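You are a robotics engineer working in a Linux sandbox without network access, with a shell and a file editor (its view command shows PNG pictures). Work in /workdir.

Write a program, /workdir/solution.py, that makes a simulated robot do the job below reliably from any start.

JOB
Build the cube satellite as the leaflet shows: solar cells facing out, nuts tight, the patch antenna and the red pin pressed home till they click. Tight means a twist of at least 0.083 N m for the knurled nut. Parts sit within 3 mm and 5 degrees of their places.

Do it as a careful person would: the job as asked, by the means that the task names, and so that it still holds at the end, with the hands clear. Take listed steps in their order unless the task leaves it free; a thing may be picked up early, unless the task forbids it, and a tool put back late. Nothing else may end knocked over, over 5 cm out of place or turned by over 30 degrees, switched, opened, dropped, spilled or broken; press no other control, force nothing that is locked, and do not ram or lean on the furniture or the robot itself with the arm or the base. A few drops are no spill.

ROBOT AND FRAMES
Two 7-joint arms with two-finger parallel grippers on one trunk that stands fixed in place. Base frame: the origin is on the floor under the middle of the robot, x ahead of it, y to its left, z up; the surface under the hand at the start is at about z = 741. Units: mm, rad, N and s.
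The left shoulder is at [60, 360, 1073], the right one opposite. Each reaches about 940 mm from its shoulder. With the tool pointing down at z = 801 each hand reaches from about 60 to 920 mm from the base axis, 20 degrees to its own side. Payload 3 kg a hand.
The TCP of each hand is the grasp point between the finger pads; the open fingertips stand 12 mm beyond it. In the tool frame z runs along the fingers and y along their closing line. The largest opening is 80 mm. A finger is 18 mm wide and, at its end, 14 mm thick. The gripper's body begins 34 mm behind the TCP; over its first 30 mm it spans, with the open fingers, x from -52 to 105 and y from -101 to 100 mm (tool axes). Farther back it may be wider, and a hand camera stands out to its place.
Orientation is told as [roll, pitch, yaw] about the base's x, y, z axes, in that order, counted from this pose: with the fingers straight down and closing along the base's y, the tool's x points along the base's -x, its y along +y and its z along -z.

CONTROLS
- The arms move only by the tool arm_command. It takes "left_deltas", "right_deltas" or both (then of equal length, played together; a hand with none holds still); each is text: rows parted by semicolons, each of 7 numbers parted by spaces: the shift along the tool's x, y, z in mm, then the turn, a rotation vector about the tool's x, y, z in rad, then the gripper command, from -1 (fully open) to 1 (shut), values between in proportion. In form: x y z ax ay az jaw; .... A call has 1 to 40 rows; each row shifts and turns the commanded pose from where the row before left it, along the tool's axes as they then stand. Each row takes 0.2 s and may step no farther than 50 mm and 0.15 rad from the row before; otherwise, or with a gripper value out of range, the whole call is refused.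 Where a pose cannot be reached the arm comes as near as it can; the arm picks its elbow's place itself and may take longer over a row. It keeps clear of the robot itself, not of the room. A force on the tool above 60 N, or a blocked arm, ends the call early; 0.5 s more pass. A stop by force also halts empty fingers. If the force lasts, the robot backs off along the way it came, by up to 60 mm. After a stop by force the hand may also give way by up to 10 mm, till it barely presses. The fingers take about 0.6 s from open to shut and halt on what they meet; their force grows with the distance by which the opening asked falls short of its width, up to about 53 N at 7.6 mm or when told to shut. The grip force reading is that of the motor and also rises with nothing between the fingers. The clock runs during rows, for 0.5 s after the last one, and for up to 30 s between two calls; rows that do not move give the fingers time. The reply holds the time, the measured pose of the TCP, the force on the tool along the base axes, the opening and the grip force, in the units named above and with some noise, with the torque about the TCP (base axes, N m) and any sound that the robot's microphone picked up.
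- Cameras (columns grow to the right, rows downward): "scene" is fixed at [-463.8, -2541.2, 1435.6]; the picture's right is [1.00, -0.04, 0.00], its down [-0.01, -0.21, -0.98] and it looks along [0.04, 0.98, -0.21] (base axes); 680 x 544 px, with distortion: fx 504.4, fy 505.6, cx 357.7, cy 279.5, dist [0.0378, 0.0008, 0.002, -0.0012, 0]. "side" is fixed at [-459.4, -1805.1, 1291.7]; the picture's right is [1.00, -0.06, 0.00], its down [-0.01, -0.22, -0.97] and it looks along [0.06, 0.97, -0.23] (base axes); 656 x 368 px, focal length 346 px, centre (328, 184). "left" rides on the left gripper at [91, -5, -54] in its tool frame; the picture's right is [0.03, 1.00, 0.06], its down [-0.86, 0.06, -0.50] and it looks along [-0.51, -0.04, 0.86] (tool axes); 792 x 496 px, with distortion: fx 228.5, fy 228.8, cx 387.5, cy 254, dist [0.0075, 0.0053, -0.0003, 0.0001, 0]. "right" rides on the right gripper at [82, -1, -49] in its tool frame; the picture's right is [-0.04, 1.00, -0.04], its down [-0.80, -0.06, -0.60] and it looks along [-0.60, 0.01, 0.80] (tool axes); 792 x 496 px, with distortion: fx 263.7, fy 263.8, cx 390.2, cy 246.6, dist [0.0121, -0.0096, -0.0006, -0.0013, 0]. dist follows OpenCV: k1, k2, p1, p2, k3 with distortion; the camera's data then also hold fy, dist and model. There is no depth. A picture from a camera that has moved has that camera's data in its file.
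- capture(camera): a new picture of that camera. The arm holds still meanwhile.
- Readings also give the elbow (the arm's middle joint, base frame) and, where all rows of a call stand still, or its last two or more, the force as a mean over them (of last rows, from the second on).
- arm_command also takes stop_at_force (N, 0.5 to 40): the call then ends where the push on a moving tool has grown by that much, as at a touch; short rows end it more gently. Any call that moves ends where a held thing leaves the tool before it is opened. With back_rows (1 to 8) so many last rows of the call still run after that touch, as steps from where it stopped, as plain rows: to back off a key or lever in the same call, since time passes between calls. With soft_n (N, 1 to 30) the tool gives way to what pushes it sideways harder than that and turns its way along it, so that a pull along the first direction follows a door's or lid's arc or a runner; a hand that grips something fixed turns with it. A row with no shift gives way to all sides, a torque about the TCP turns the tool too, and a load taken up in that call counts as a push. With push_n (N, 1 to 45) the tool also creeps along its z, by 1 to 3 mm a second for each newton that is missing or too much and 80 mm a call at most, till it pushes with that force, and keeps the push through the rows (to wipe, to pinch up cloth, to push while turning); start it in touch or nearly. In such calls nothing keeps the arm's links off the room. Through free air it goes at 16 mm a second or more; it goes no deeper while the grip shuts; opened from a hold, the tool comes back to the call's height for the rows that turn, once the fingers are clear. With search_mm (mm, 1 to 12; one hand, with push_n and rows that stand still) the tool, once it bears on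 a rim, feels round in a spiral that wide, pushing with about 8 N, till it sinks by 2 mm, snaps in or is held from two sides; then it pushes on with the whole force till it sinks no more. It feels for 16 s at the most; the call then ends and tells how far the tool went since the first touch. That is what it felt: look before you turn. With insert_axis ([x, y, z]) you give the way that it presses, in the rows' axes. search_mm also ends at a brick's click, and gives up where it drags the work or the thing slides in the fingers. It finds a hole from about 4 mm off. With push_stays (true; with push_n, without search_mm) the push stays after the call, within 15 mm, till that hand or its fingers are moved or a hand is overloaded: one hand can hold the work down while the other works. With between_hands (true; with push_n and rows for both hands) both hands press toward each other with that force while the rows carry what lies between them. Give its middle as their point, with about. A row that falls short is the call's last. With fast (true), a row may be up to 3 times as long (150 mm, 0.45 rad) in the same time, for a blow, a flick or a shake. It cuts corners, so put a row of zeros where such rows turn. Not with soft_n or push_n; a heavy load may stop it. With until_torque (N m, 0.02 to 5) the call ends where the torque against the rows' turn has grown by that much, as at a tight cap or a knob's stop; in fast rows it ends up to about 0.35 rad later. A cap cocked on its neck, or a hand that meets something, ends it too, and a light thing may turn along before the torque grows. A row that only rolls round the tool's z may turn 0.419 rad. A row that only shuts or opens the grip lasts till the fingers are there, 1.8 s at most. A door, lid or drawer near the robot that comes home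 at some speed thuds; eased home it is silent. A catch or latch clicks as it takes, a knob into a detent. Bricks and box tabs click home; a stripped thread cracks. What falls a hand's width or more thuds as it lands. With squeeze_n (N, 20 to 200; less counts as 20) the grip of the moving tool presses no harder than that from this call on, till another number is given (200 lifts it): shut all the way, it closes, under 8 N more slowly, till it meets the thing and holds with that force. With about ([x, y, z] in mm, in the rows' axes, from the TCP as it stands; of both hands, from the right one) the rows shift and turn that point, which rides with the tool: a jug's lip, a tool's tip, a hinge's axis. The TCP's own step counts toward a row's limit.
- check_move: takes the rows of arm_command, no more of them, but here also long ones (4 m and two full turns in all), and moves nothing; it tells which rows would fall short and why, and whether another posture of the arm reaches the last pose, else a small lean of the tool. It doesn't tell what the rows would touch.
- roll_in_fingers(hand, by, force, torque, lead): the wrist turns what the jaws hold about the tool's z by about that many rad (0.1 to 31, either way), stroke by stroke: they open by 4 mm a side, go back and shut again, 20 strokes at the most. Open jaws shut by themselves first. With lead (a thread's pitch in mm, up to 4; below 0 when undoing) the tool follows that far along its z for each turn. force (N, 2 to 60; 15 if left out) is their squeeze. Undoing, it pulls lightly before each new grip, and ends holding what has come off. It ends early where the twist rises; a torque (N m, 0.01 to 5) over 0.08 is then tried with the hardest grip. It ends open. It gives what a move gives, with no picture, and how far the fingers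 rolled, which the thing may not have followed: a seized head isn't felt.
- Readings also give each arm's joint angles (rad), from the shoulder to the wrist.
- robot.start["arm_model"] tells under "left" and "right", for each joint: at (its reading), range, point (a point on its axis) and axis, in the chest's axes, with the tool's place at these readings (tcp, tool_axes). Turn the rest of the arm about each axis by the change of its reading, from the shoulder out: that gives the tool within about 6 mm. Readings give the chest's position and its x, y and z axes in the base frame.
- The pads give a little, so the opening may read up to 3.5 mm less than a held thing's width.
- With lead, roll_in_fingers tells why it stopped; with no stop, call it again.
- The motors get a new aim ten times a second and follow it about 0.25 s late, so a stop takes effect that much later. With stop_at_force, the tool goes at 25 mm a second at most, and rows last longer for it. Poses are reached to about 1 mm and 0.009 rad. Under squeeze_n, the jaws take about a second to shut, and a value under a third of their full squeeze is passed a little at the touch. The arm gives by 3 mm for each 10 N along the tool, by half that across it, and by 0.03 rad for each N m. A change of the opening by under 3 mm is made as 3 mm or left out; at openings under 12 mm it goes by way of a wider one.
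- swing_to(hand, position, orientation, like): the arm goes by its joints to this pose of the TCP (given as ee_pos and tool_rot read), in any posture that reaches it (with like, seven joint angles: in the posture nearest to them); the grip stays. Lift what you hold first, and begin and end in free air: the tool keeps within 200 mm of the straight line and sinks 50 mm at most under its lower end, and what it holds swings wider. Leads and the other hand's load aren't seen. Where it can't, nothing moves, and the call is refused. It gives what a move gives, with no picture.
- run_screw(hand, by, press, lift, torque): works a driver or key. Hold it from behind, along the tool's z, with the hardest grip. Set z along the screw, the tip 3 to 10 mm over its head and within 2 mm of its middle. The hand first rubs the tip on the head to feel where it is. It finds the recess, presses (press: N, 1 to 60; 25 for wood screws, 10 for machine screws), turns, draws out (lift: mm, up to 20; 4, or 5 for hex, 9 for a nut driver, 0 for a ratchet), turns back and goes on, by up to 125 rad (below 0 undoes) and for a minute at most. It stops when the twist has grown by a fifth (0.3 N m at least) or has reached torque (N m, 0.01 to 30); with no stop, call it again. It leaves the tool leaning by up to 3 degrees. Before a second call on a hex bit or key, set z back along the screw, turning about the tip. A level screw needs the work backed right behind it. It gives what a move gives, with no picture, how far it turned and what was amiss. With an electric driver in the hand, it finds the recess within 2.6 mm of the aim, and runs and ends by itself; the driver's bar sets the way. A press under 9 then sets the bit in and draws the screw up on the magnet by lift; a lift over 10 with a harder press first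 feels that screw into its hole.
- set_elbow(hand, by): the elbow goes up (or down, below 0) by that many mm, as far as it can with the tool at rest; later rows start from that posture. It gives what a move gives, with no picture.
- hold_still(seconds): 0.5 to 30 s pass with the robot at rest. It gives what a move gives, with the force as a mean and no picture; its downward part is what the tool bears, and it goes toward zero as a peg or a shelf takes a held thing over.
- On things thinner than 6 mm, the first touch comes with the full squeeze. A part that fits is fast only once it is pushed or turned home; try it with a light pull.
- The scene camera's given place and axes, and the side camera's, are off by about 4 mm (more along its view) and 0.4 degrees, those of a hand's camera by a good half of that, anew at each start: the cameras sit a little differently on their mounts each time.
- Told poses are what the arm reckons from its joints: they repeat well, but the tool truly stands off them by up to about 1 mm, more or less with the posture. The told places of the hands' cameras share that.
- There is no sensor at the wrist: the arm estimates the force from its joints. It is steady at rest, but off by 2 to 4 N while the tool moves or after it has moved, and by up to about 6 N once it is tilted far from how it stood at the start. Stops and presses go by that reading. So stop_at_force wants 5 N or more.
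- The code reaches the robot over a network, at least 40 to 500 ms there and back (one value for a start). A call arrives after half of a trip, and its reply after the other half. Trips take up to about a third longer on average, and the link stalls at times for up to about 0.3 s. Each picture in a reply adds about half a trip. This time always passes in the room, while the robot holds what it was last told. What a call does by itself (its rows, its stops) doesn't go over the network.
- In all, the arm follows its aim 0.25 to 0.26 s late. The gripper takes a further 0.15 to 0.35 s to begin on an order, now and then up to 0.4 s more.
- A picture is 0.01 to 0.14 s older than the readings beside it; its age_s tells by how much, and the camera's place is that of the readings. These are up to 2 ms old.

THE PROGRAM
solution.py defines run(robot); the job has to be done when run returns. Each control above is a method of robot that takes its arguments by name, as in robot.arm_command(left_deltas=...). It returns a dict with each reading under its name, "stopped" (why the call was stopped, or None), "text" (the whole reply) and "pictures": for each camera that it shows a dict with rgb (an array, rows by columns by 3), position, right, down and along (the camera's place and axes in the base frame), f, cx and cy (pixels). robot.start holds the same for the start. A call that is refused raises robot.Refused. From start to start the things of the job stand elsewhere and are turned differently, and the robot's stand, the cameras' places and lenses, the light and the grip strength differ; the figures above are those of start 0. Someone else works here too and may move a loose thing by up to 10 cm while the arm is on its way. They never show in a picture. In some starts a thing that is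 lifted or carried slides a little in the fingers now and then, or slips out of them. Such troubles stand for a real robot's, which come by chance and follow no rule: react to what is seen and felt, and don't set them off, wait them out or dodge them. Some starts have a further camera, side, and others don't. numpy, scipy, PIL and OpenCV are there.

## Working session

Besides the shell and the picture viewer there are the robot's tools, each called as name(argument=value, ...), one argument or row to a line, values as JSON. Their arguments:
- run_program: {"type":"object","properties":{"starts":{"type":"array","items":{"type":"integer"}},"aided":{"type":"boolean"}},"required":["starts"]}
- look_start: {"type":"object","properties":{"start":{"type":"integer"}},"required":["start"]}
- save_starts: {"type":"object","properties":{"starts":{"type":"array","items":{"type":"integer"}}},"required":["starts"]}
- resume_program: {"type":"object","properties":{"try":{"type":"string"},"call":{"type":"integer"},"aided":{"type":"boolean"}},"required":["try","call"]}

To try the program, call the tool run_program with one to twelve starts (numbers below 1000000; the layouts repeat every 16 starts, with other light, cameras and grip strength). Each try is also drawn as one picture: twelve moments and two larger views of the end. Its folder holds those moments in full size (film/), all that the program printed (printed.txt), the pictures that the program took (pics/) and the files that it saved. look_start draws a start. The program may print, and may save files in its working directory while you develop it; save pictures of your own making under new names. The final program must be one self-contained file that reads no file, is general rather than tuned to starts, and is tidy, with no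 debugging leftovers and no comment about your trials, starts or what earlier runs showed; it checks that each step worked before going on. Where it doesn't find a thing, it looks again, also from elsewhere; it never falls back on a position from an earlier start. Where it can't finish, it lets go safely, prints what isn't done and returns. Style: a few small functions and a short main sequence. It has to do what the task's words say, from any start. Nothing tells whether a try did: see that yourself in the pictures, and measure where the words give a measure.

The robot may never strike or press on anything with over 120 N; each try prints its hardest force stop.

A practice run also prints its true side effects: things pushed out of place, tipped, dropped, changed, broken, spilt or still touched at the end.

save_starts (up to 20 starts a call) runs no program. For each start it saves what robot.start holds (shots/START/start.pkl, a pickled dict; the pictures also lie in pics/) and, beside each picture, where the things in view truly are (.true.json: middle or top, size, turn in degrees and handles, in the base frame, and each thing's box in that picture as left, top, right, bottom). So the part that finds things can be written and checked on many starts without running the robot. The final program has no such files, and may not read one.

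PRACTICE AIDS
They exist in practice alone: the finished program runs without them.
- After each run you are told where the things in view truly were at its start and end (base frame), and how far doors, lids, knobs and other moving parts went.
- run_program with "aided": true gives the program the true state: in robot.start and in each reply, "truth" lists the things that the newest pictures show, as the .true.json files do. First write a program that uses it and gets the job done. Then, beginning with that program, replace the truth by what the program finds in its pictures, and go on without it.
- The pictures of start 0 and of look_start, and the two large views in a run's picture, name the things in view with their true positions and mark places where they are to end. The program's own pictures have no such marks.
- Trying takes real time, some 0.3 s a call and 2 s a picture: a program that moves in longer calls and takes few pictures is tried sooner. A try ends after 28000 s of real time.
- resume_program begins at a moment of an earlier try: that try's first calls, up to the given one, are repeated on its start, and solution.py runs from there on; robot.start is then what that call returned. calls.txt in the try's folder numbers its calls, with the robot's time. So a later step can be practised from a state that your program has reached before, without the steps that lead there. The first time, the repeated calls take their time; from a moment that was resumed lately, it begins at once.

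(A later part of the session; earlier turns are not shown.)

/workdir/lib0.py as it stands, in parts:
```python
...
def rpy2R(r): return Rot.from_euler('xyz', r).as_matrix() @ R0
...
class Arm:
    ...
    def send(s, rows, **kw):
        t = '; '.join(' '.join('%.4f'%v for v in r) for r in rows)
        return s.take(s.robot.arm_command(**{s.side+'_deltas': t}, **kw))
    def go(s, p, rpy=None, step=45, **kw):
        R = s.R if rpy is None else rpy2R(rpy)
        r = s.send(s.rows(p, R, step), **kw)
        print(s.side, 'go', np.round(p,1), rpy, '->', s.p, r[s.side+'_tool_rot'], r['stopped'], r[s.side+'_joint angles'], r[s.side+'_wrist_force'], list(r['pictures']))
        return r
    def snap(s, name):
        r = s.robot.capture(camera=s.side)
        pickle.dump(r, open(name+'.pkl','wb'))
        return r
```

View /workdir/v/003_left.png

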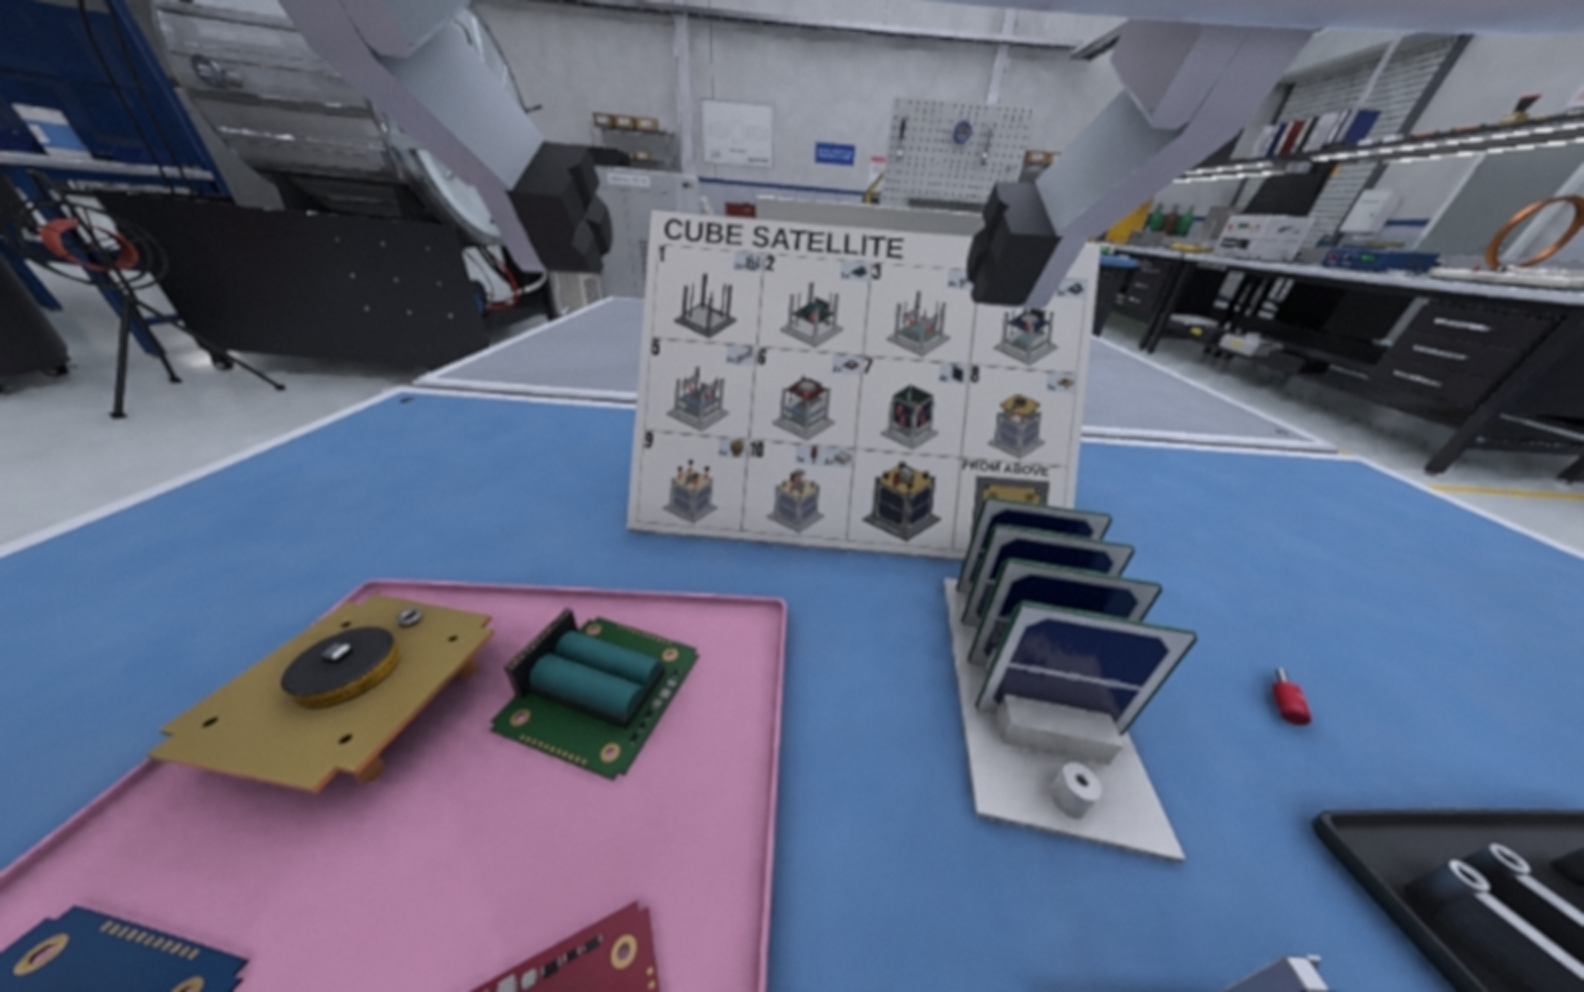

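```bash
cd /workdir && cat > vis0.py <<'EOF'
import pickle,numpy as np,cv2,json
def loadp(f):
    if f.endswith('.pkl'):
        return list(pickle.load(open(f,'rb'))['pictures'].values())[0]
    p=json.load(open(f.replace('.png','.json'))); p={k:(np.array(v) if isinstance(v,list) else v) for k,v in p.items()}
    p['rgb']=cv2.imread(f)[...,::-1].copy(); return p
def K(p): return np.array([[p['f'],0,p['cx']],[0,p.get('fy',p['f']),p['cy']],[0,0,1]])
def ray(p,u,v):
    x,y=cv2.undistortPoints(np.array([[[u,v]]],float),K(p),np.array(p['dist'],float))[0,0]
    d=p['along']+p['right']*x+p['down']*y; return p['position'],d/np.linalg.norm(d)
def proj(p,X):
    X=np.asarray(X,float); sh=X.shape[:-1]
    c=(X.reshape(-1,3)-p['position'])@np.array([p['right'],p['down'],p['along']]).T
    x=c[:,0]/c[:,2];y=c[:,1]/c[:,2];k1,k2,p1,p2,k3=p['dist'];r2=x*x+y*y
    g=1+k1*r2+k2*r2*r2
    xd=x*g+2*p1*x*y+p2*(r2+2*x*x);yd=y*g+p1*(r2+2*y*y)+2*p2*x*y
    return np.stack([xd*p['f']+p['cx'],yd*p['fy']+p['cy']],-1).reshape(sh+(2,))
def tri(rays):
    A=np.zeros((3,3));b=np.zeros(3)
    for o,d in rays:
        M=np.eye(3)-np.outer(d,d);A+=M;b+=M@o
    return np.linalg.solve(A,b)
def plane(p,o,ex,ey,w,h,res,interp=cv2.INTER_CUBIC):
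    u,v=np.meshgrid(np.arange(int(w*res))/res,np.arange(int(h*res))/res)
    X=np.array(o)+u[...,None]*np.array(ex)+v[...,None]*np.array(ey)
    m=proj(p,X).astype(np.float32)
    return cv2.remap(p['rgb'],m[...,0],m[...,1],interp)
def top(p,c,z,w,res):
    return plane(p,[c[0]+w/2,c[1]+w/2,z],[0,-1,0],[-1,0,0],w,w,res)
def save(f,im): cv2.imwrite(f,np.ascontiguousarray(im[...,::-1]))
EOF
python3 - <<'EOF'
from vis0 import *
a=loadp('runs/002_start0/a.pkl');c=loadp('runs/002_start0/c.pkl')
f=lambda p,U,V:ray(p,791.25-U/2,495.25-V/2)
for (A,C) in [((628,529),(516,660)),((1098,248),(1243,226)),((964,460),(1055,543)),((662,250),(575,228))]:
    print(tri([f(a,*A),f(c,*C)]))
EOF
```

```text
[981.16280876 197.06937372 748.39336976]
[1095.25154895 -195.79894112  990.53127028]
[1016.96817852  -99.75591738  819.68300649]
[1064.56065544  170.62868008  964.01946496]
```

```bash
cd /workdir && cat lib0.py > solution.py; cat >> solution.py <<'EOF'
def run(robot):
    L, R = Arm(robot,'left'), Arm(robot,'right')
    R.go([510,-400,1050],[0,0,0])
    L.go([760,100,1000],[0,-0.5,0])
    L.go([990,110,960],[0,-0.9,0]); L.snap('a')
    L.go([990,110,900],[0,-0.8,0]); L.snap('b')
    L.go([965,60,860],[0,-0.7,0]); L.snap('c')
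    L.go([900,100,980],[0,-0.6,0])
    L.go([500,300,1000],[0,0,0])
    R.go([800,-50,1000],[0,-0.5,0])
    R.go([990,-90,960],[0,-0.8,0]); R.snap('e')
    R.go([985,-100,935],[0,-0.55,0]); R.snap('f')
EOF
```

```text
(no output)
```

run_program(
  starts=[0],
)

```text
start 0: the program ran to its end; ended at 20 s after 15 calls; force stops 0; side effects: none; picture: runs/003_start0/film.png
truly, at the start (base frame, mm): satellite frame middle [645.0, -115.0, 804.0], turned 92.0 degrees; battery board middle [829.0, 164.0, 759.0], turned -17.0 degrees; spacer bar middle [718.0, -256.0, 759.0], turned -68.0 degrees; spacer bar middle [726.0, -283.0, 759.0], turned -68.0 degrees; computer board middle [681.0, 295.0, 759.0], turned 168.0 degrees; spacer bar middle [731.0, -333.0, 759.0], turned 94.0 degrees; spacer bar middle [702.0, -382.0, 759.0], turned 117.0 degrees; radio board middle [675.0, 128.0, 753.0], turned 116.0 degrees; antenna deck middle [812.0, 284.0, 769.0], turned 80.0 degrees; solar panel middle [818.0, -105.0, 792.0], turned -99.0 degrees; solar panel middle [852.0, -110.0, 792.0], turned -99.0 degrees; solar panel middle [886.0, -116.0, 792.0], turned -99.0 degrees; solar panel middle [919.0, -121.0, 792.0], turned -99.0 degrees; knurled nut middle [654.0, -253.0, 754.0], turned -36.0 degrees; knurled nut middle [642.0, -310.0, 754.0], turned 131.0 degrees; knurled nut middle [663.0, -342.0, 754.0], turned -165.0 degrees
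truly, at the end (base frame, mm): satellite frame middle [645.0, -115.0, 804.0], turned 92.0 degrees; battery board middle [829.0, 164.0, 759.0], turned -17.0 degrees; spacer bar middle [718.0, -256.0, 759.0], turned -68.0 degrees; spacer bar middle [726.0, -283.0, 759.0], turned -68.0 degrees; computer board middle [681.0, 295.0, 759.0], turned 168.0 degrees; spacer bar middle [731.0, -333.0, 759.0], turned 94.0 degrees; spacer bar middle [702.0, -382.0, 759.0], turned 117.0 degrees; radio board middle [675.0, 128.0, 753.0], turned 116.0 degrees; antenna deck middle [812.0, 284.0, 769.0], turned 80.0 degrees; solar panel middle [818.0, -105.0, 792.0], turned -99.0 degrees; solar panel middle [852.0, -110.0, 792.0], turned -99.0 degrees; solar panel middle [886.0, -116.0, 792.0], turned -99.0 degrees; solar panel middle [919.0, -121.0, 792.0], turned -99.0 degrees; patch antenna middle [588.0, -305.0, 751.0], turned -39.0 degrees; safety pin middle [847.0, -279.0, 748.0], turned -32.0 degrees; leaflet middle [1064.0, 2.0, 865.0], turned -93.0 degrees
right go [ 510 -400 1050] [0, 0, 0] -> [ 510.7 -398.4 1049.2] [0.0, 0.002, 0.0] None [0.026, -0.26, -0.106, 2.414, -0.033, 0.99, -0.059] [1.5, -3.4, 2.1] []
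left go [ 760  100 1000] [0, -0.5, 0] -> [ 760.   100.4 1000. ] [-0.003, -0.496, 0.005] None [0.374, 0.489, -0.009, 1.726, -0.36, 0.485, 0.651] [-0.1, 1.7, 2.1] []
left go [990 110 960] [0, -0.9, 0] -> [952.8 107.  966.8] [0.0, -0.84, 0.0] None [0.319, 1.353, -0.099, 0.463, -0.297, 0.543, 0.529] [-0.1, 2.0, 1.6] []
left go [990 110 900] [0, -0.8, 0] -> [952.7 107.7 964.4] [0.002, -0.838, -0.002] None [0.318, 1.354, -0.099, 0.464, -0.298, 0.541, 0.531] [-0.5, 1.4, 1.2] []
left go [965  60 860] [0, -0.7, 0] -> [952.7 107.5 963. ] [0.0, -0.838, 0.0] None [0.328, 1.351, -0.131, 0.476, -0.264, 0.531, 0.525] [-0.6, 1.7, 1.5] []
left go [900 100 980] [0, -0.6, 0] -> [899.5 100.8 978. ] [0.004, -0.6, -0.002] None [0.349, 0.979, -0.056, 0.998, -0.25, 0.607, 0.494] [-1.2, 1.6, 1.6] []
left go [ 500  300 1000] [0, 0, 0] -> [ 502.2  299.6 1002.4] [-0.002, 0.0, -0.005] None [0.138, -0.211, -0.002, 2.498, 0.002, 0.855, 0.129] [0.5, 0.9, 1.6] []
right go [ 800  -50 1000] [0, -0.5, 0] -> [ 799.6  -49.5 1001.7] [-0.002, -0.499, 0.002] None [0.412, 0.667, 0.009, 1.426, -0.354, 0.616, 0.661] [1.3, -1.2, 0.1] []
right go [990 -90 960] [0, -0.8, 0] -> [932.5 -79.4 972.9] [0.002, -0.714, -0.003] None [0.347, 1.309, -0.037, 0.464, -0.297, 0.71, 0.513] [1.5, -0.2, 0.5] []
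right go [ 985 -100  935] [0, -0.55, 0] -> [932.6 -79.6 971.3] [0.0, -0.714, -0.003] None [0.346, 1.311, -0.037, 0.466, -0.298, 0.709, 0.515] [1.4, -1.0, -0.4] []
```

```bash
cd /workdir && python3 - <<'EOF'
from vis0 import *
n=np.radians(-3);ex=np.array([np.sin(n),-np.cos(n),0]);
up=np.array([1095.25,-195.8,990.5])-np.array([981.2,197,748.4]);up-=ex*(up@ex);up/=np.linalg.norm(up)
o=np.array([981.2,197,748.4])+up*270
a=loadp('runs/003_start0/a.pkl');e=loadp('runs/003_start0/e.pkl')
save('v/t.png',np.hstack([plane(a,o,ex,-up,205,275,4.5),plane(e,o+ex*195,ex,-up,205,275,4.5)]))
EOF
```

```text
(no output)
```

View /workdir/v/t.png

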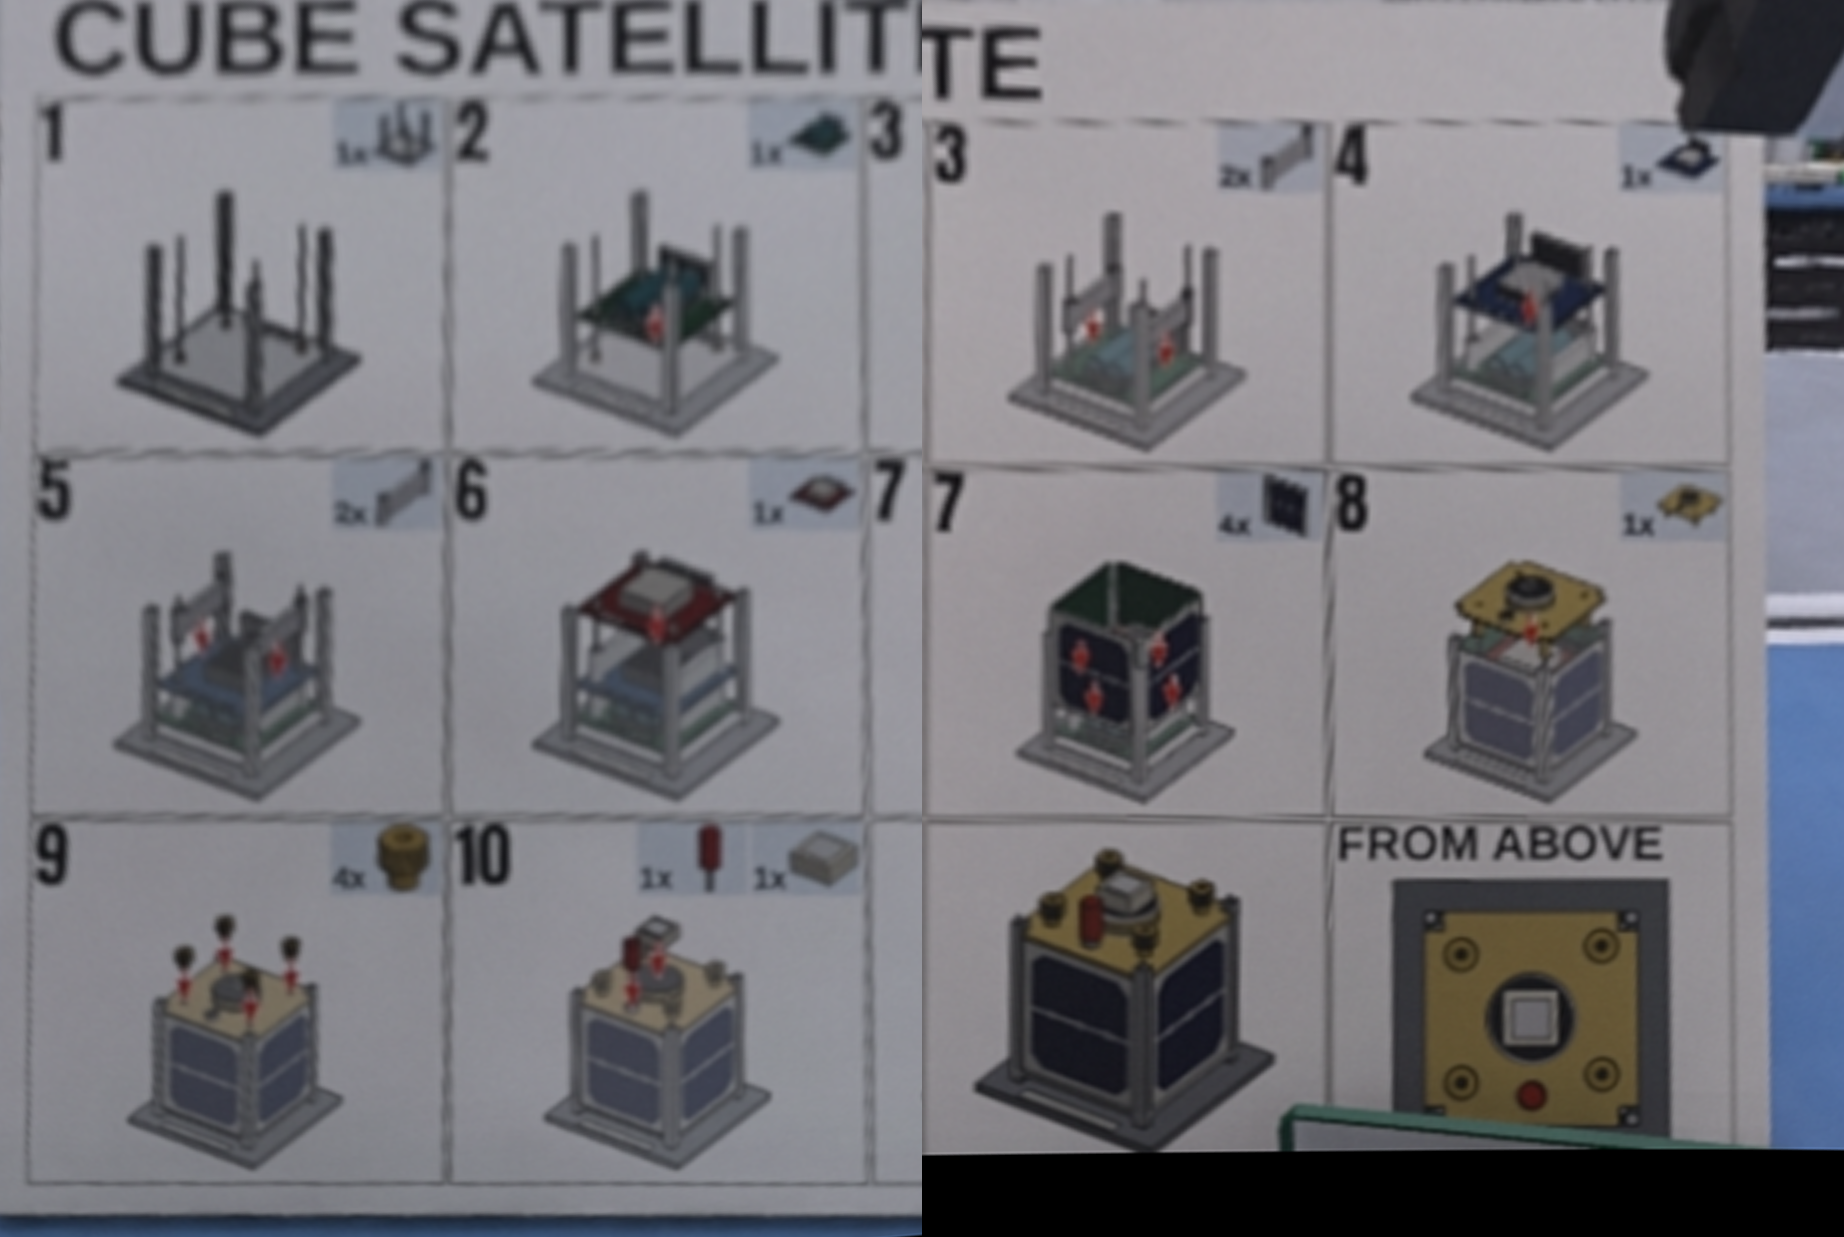

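```bash
cd /workdir
cat >> lib0.py <<'EOF'
def cam_tool(arm, robot):
    c = robot.start['pictures'][arm.side]; s = robot.start
    R = rpy2R(s[arm.side+'_tool_rot']); p = np.array(s[arm.side+'_ee_pos'])
    return R.T@(c['position']-p), R.T@c['along']
def look(arm, target, dist, rpy, name):
    t, a = cam_tool(arm, arm.robot); R = rpy2R(rpy)
    p = np.array(target) - dist*(R@a) - R@t
    arm.go(p, rpy); arm.snap(name)
EOF
cat lib0.py > solution.py; cat >> solution.py <<'EOF'
def run(robot):
    L, R = Arm(robot,'left'), Arm(robot,'right')
    L.go([500,350,1000],[0,0,0])
    F=[645,-115,860]
    R.go([600,-115,1000],[0,0,0])
    R.go([645,-115,890],[0,0,0]); R.snap('f0')
    R.go([645,-115,900],[0,0.55,0]); R.snap('f1')
    R.go([690,-115,890],[0,0.3,0]); R.snap('f2')
    R.go([645,-115,890],[0,0,0.8]); R.snap('f3')
    R.go([645,-115,890],[0,0,1.57]); R.snap('f4')
    R.go([600,-115,890],[0,0,-0.8]); R.snap('f5')
    R.go([645,-115,890],[0,0,-1.57]); R.snap('f6')
    R.go([560,-115,900],[0,0,0])
    R.go([550,-115,830],[0,-0.6,0]); R.snap('f7')
    R.go([550,-115,900],[0,0,0])
    R.go([720,-300,900],[0,0,0])
    R.go([720,-300,800],[0,0,0]); R.snap('s0')
    R.go([660,-300,800],[0,-0.3,0]); R.snap('s1')
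    R.go([600,-305,790],[0,0,0]); R.snap('s2')
    R.go([700,-300,850],[0,0,0])
    R.go([840,-279,790],[0,-0.2,0]); R.snap('s3')
    R.go([700,-300,950],[0,0,0])
    L.go([675,128,900],[0,0,0]);L.go([675,128,790],[0,0,0]); L.snap('b0')
    L.go([681,295,800],[0,0,0]); L.snap('b1')
    L.go([700,295,850],[0,0,0])
    L.go([812,284,815],[0,0,0]); L.snap('b2')
    L.go([829,164,815],[0,-0.1,0]); L.snap('b3')
    L.go([600,200,950],[0,0,0])
    R.go([600,-50,980],[0,0,0])
    L.go([500,200,980],[0,-0.9,-1.2]); L.snap('g0')
    R.go([600,-50,980],[0,0,1.57]); L.snap('g1')
    R.jaw=0.7; R.send([[0,0,0,0,0,0,0.7]]*4); L.snap('g2'); R.snap('g3')
    R.go([600,-50,980],[0,0,0]); L.snap('g4')
EOF
```

```text
(no output)
```

run_program(
  starts=[0],
  aided=true,
)

```text
start 0: the program ran to its end; ended at 63 s after 52 calls; force stops 0; side effects: none; picture: runs/004_start0/film.png
truly, at the start (base frame, mm): satellite frame middle [645.0, -115.0, 804.0], turned 92.0 degrees; battery board middle [829.0, 164.0, 759.0], turned -17.0 degrees; spacer bar middle [718.0, -256.0, 759.0], turned -68.0 degrees; spacer bar middle [726.0, -283.0, 759.0], turned -68.0 degrees; computer board middle [681.0, 295.0, 759.0], turned 168.0 degrees; spacer bar middle [731.0, -333.0, 759.0], turned 94.0 degrees; spacer bar middle [702.0, -382.0, 759.0], turned 117.0 degrees; radio board middle [675.0, 128.0, 753.0], turned 116.0 degrees; antenna deck middle [812.0, 284.0, 769.0], turned 80.0 degrees; solar panel middle [818.0, -105.0, 792.0], turned -99.0 degrees; solar panel middle [852.0, -110.0, 792.0], turned -99.0 degrees; solar panel middle [886.0, -116.0, 792.0], turned -99.0 degrees; solar panel middle [919.0, -121.0, 792.0], turned -99.0 degrees; knurled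 nut middle [654.0, -253.0, 754.0], turned -36.0 degrees; knurled nut middle [642.0, -310.0, 754.0], turned 131.0 degrees; knurled nut middle [663.0, -342.0, 754.0], turned -165.0 degrees
truly, at the end (base frame, mm): satellite frame middle [645.0, -115.0, 804.0], turned 92.0 degrees; battery board middle [829.0, 164.0, 759.0], turned -17.0 degrees; spacer bar middle [718.0, -256.0, 759.0], turned -68.0 degrees; spacer bar middle [726.0, -283.0, 759.0], turned -68.0 degrees; computer board middle [681.0, 295.0, 759.0], turned 168.0 degrees; spacer bar middle [731.0, -333.0, 759.0], turned 94.0 degrees; spacer bar middle [702.0, -382.0, 759.0], turned 117.0 degrees; radio board middle [675.0, 128.0, 753.0], turned 116.0 degrees; antenna deck middle [812.0, 284.0, 769.0], turned 80.0 degrees; solar panel middle [818.0, -105.0, 792.0], turned -99.0 degrees; solar panel middle [852.0, -110.0, 792.0], turned -99.0 degrees; solar panel middle [886.0, -116.0, 792.0], turned -99.0 degrees; solar panel middle [919.0, -121.0, 792.0], turned -99.0 degrees; knurled nut middle [654.0, -253.0, 754.0], turned -36.0 degrees; knurled nut middle [642.0, -310.0, 754.0], turned 131.0 degrees; knurled nut middle [663.0, -342.0, 754.0], turned -165.0 degrees
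 []
right go [ 660 -300  800] [0, -0.3, 0] -> [ 660.3 -299.3  800.3] [0.005, -0.303, -0.004] None [0.086, 0.56, -0.005, 2.196, -0.192, 0.084, 0.271] [0.3, -1.4, 0.5] []
right go [ 600 -305  790] [0, 0, 0] -> [ 598.9 -305.5  790.8] [0.0, 0.002, -0.002] None [-0.012, 0.489, 0.101, 2.229, -0.113, 0.429, 0.183] [1.9, -0.6, -0.5] []
right go [ 700 -300  850] [0, 0, 0] -> [ 700.5 -299.6  848.9] [0.0, 0.007, -0.002] None [-0.01, 0.585, 0.11, 1.843, -0.091, 0.724, 0.154] [0.9, -2.1, -2.1] []
right go [ 840 -279  790] [0, -0.2, 0] -> [ 840.1 -277.8  790.5] [-0.003, -0.204, 0.005] None [0.058, 1.03, 0.068, 1.258, -0.129, 0.656, 0.176] [0.3, -1.5, 0.4] []
right go [ 700 -300  950] [0, 0, 0] -> [ 700.  -300.4  950.1] [0.0, -0.004, 0.004] None [-0.012, 0.412, 0.117, 1.829, -0.059, 0.899, 0.127] [0.9, 1.1, 0.7] []
left go [675 128 900] [0, 0, 0] -> [675.8 128.1 898.8] [0.005, 0.003, 0.002] None [0.342, 0.532, 0.021, 1.775, -0.019, 0.84, 0.375] [-0.6, 0.1, 1.5] []
left go [675 128 790] [0, 0, 0] -> [675.7 127.8 791.1] [-0.005, -0.006, 0.002] None [0.339, 0.728, 0.023, 1.768, -0.019, 0.641, 0.374] [0.0, 1.7, 4.2] []
left go [681 295 800] [0, 0, 0] -> [681.4 295.9 799.5] [0.0, 0.002, 0.0] None [0.101, 0.634, 0.002, 1.915, -0.002, 0.595, 0.103] [0.6, 2.3, 3.1] []
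left go [700 295 850] [0, 0, 0] -> [699.8 294.1 850. ] [0.002, 0.002, 0.0] None [0.103, 0.576, 0.0, 1.85, -0.003, 0.717, 0.105] [0.4, 1.5, 2.0] []
left go [812 284 815] [0, 0, 0] -> [811.2 283.9 815.3] [0.002, 0.005, -0.002] None [0.101, 0.981, 0.002, 1.213, -0.003, 0.951, 0.101] [-0.5, 0.5, 2.4] []
left go [829 164 815] [0, -0.1, 0] -> [830.4 163.8 815.7] [0.0, -0.103, 0.004] None [0.257, 1.084, -0.005, 1.049, -0.028, 0.909, 0.274] [-1.2, 0.9, 1.4] []
left go [600 200 950] [0, 0, 0] -> [599.  201.2 948.9] [-0.004, -0.003, 0.0] None [0.264, 0.195, 0.023, 2.155, -0.003, 0.785, 0.288] [-0.4, 0.1, 1.7] []
right go [600 -50 980] [0, 0, 0] -> [602.5 -49.9 980. ] [-0.004, -0.002, -0.003] None [0.297, 0.33, 0.243, 1.878, -0.101, 0.944, 0.59] [0.0, -1.3, -0.7] []
left go [500 200 980] [0, -0.9, -1.2] -> [499.8 200.4 980.9] [0.003, -0.9, -1.208] None [0.222, -0.168, -0.028, 2.63, 1.471, 0.726, -2.222] [-0.7, 2.2, 1.7] []
right go [600 -50 980] [0, 0, 1.57] -> [599.2 -49.  980.2] [0.0, -0.005, 1.569] None [0.066, 0.351, 0.494, 1.89, -0.197, 0.946, -0.918] [0.4, -1.2, 0.1] []
right go [600 -50 980] [0, 0, 0] -> [600.3 -49.7 979.6] [0.0, 0.004, -0.003] None [0.267, 0.33, 0.274, 1.883, -0.106, 0.946, 0.593] [0.5, -1.9, 0.2] []
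```

```bash
cd /workdir && python3 - <<'EOF'
from vis0 import *
d='runs/004_start0/'
g=lambda n:loadp(d+n+'.pkl')['rgb'][::-1,::-1]
save('v/t.png',np.vstack([np.hstack([g('g0'),g('g1')]),np.hstack([g('g2'),g('g3')])]))
save('v/t2.png',np.vstack([np.hstack([g('f0'),g('f1')]),np.hstack([g('f4'),g('f7')])]))
EOF
```

```text
(no output)
```

View /workdir/v/t.png

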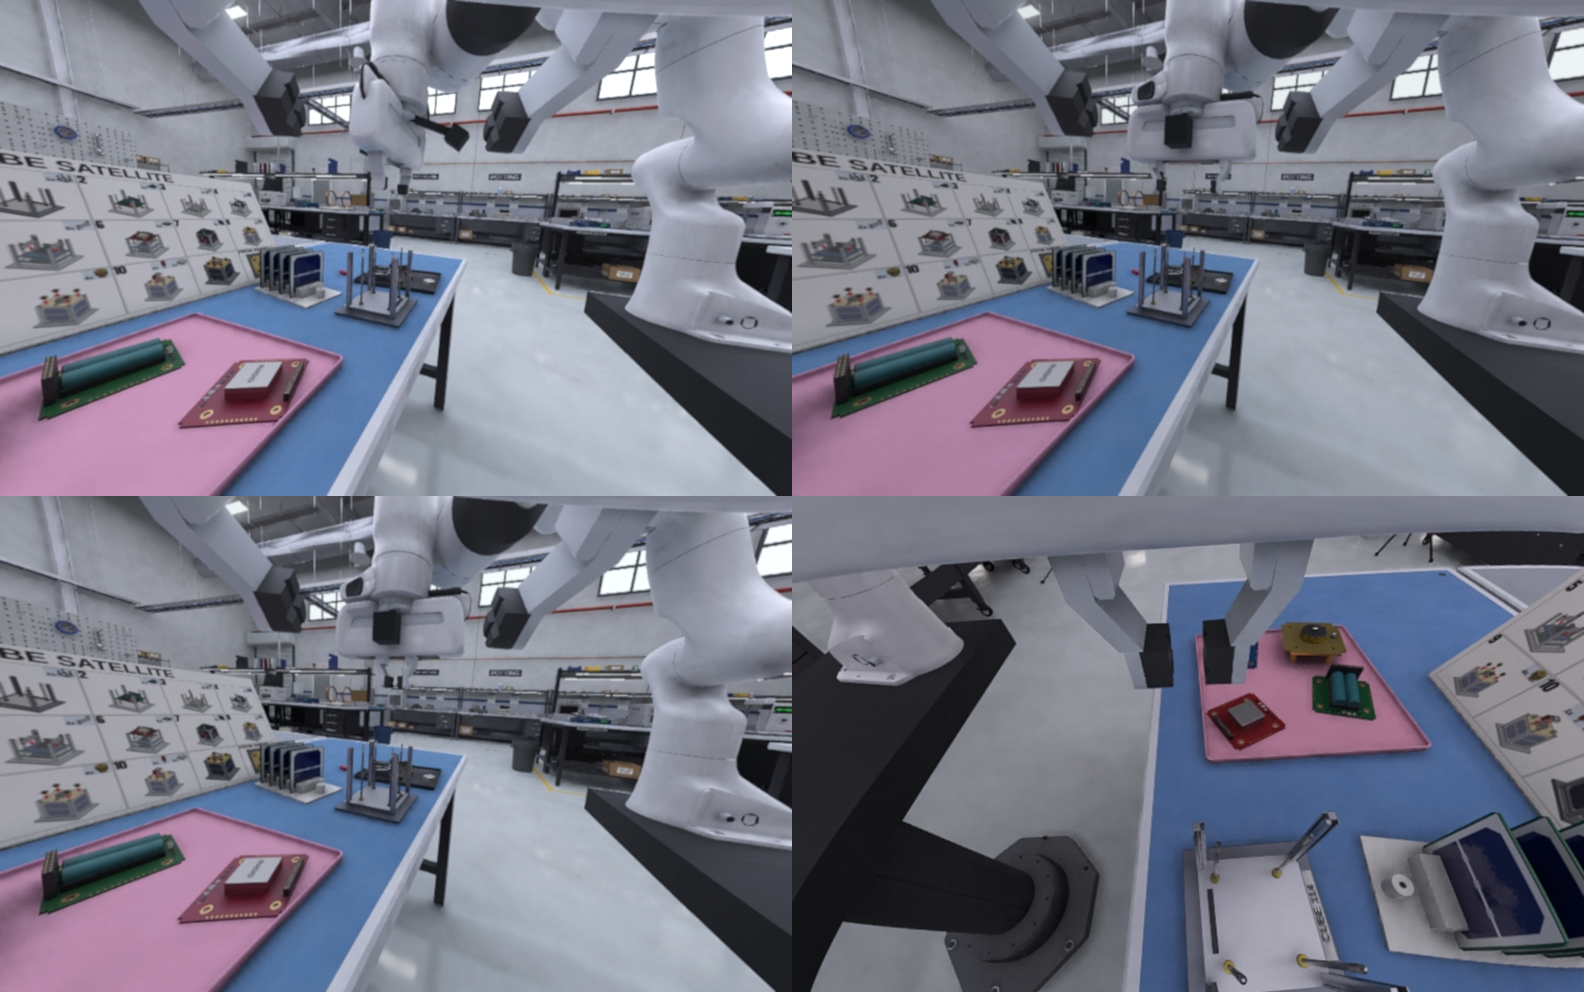

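View /workdir/v/t2.png

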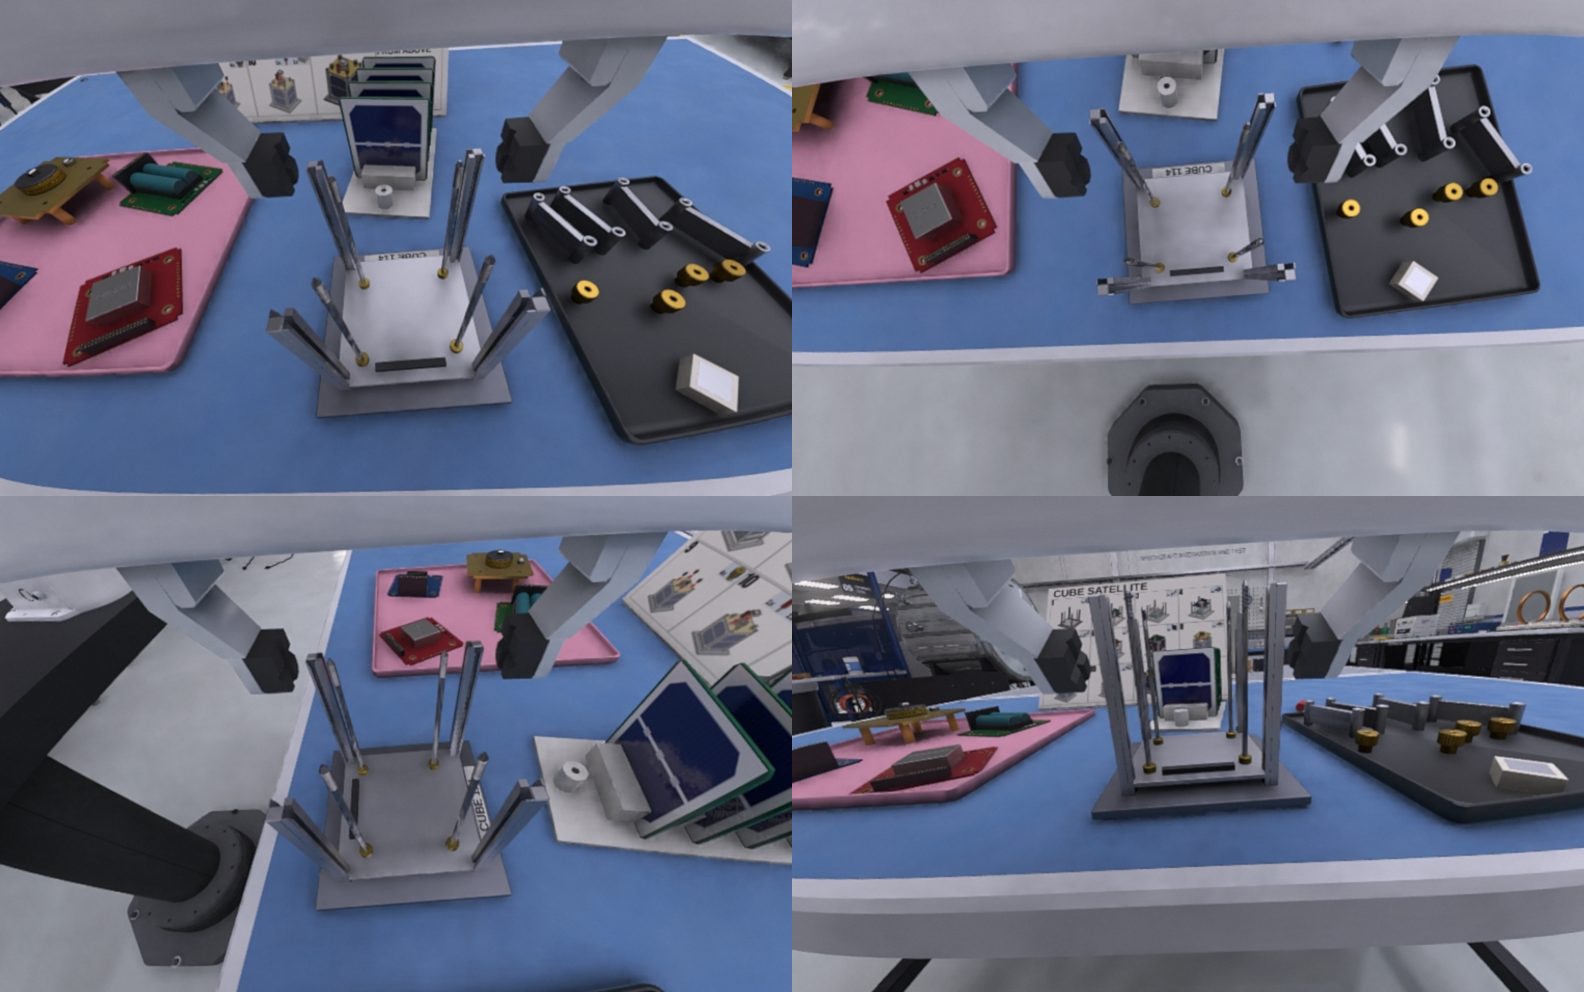

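```bash
cd /workdir && cat >> vis0.py <<'EOF'
def crop(p,X,half,z):
    u,v=proj(p,np.array(X,float)); u,v=int(u),int(v)
    im=cv2.copyMakeBorder(p['rgb'],200,200,200,200,cv2.BORDER_CONSTANT)[v+200-half:v+200+half,u+200-half:u+200+half][::-1,::-1]
    return cv2.resize(im,None,fx=z,fy=z,interpolation=cv2.INTER_CUBIC)
def grid(ims,n):
    ims=list(ims)
    while len(ims)%n: ims.append(ims[0]*0)
    return np.vstack([np.hstack(ims[i:i+n]) for i in range(0,len(ims),n)])
EOF
python3 - <<'EOF'
from vis0 import *
d='runs/004_start0/'
g=lambda n:loadp(d+n+'.pkl')
a=g('f2')['rgb'][::-1,::-1][150:496,200:620]
b=g('f7')['rgb'][::-1,::-1][60:340,280:540]
a=cv2.resize(a,None,fx=2.6,fy=2.6,interpolation=cv2.INTER_CUBIC); b=cv2.resize(b,(int(260*a.shape[0]/280),a.shape[0]),interpolation=cv2.INTER_CUBIC)
save('v/t.png',np.hstack([a,b]))
save('v/t2.png',grid([crop(g('s0'),[700,-290,760],100,3),crop(g('s1'),[655,-300,760],100,3),crop(g('s2'),[588,-305,750],60,5),crop(g('s3'),[847,-279,748],50,6),crop(g('b2'),[812,284,785],120,2.5),crop(g('b3'),[829,164,755],100,3)],3))
EOF
```

```text
(no output)
```

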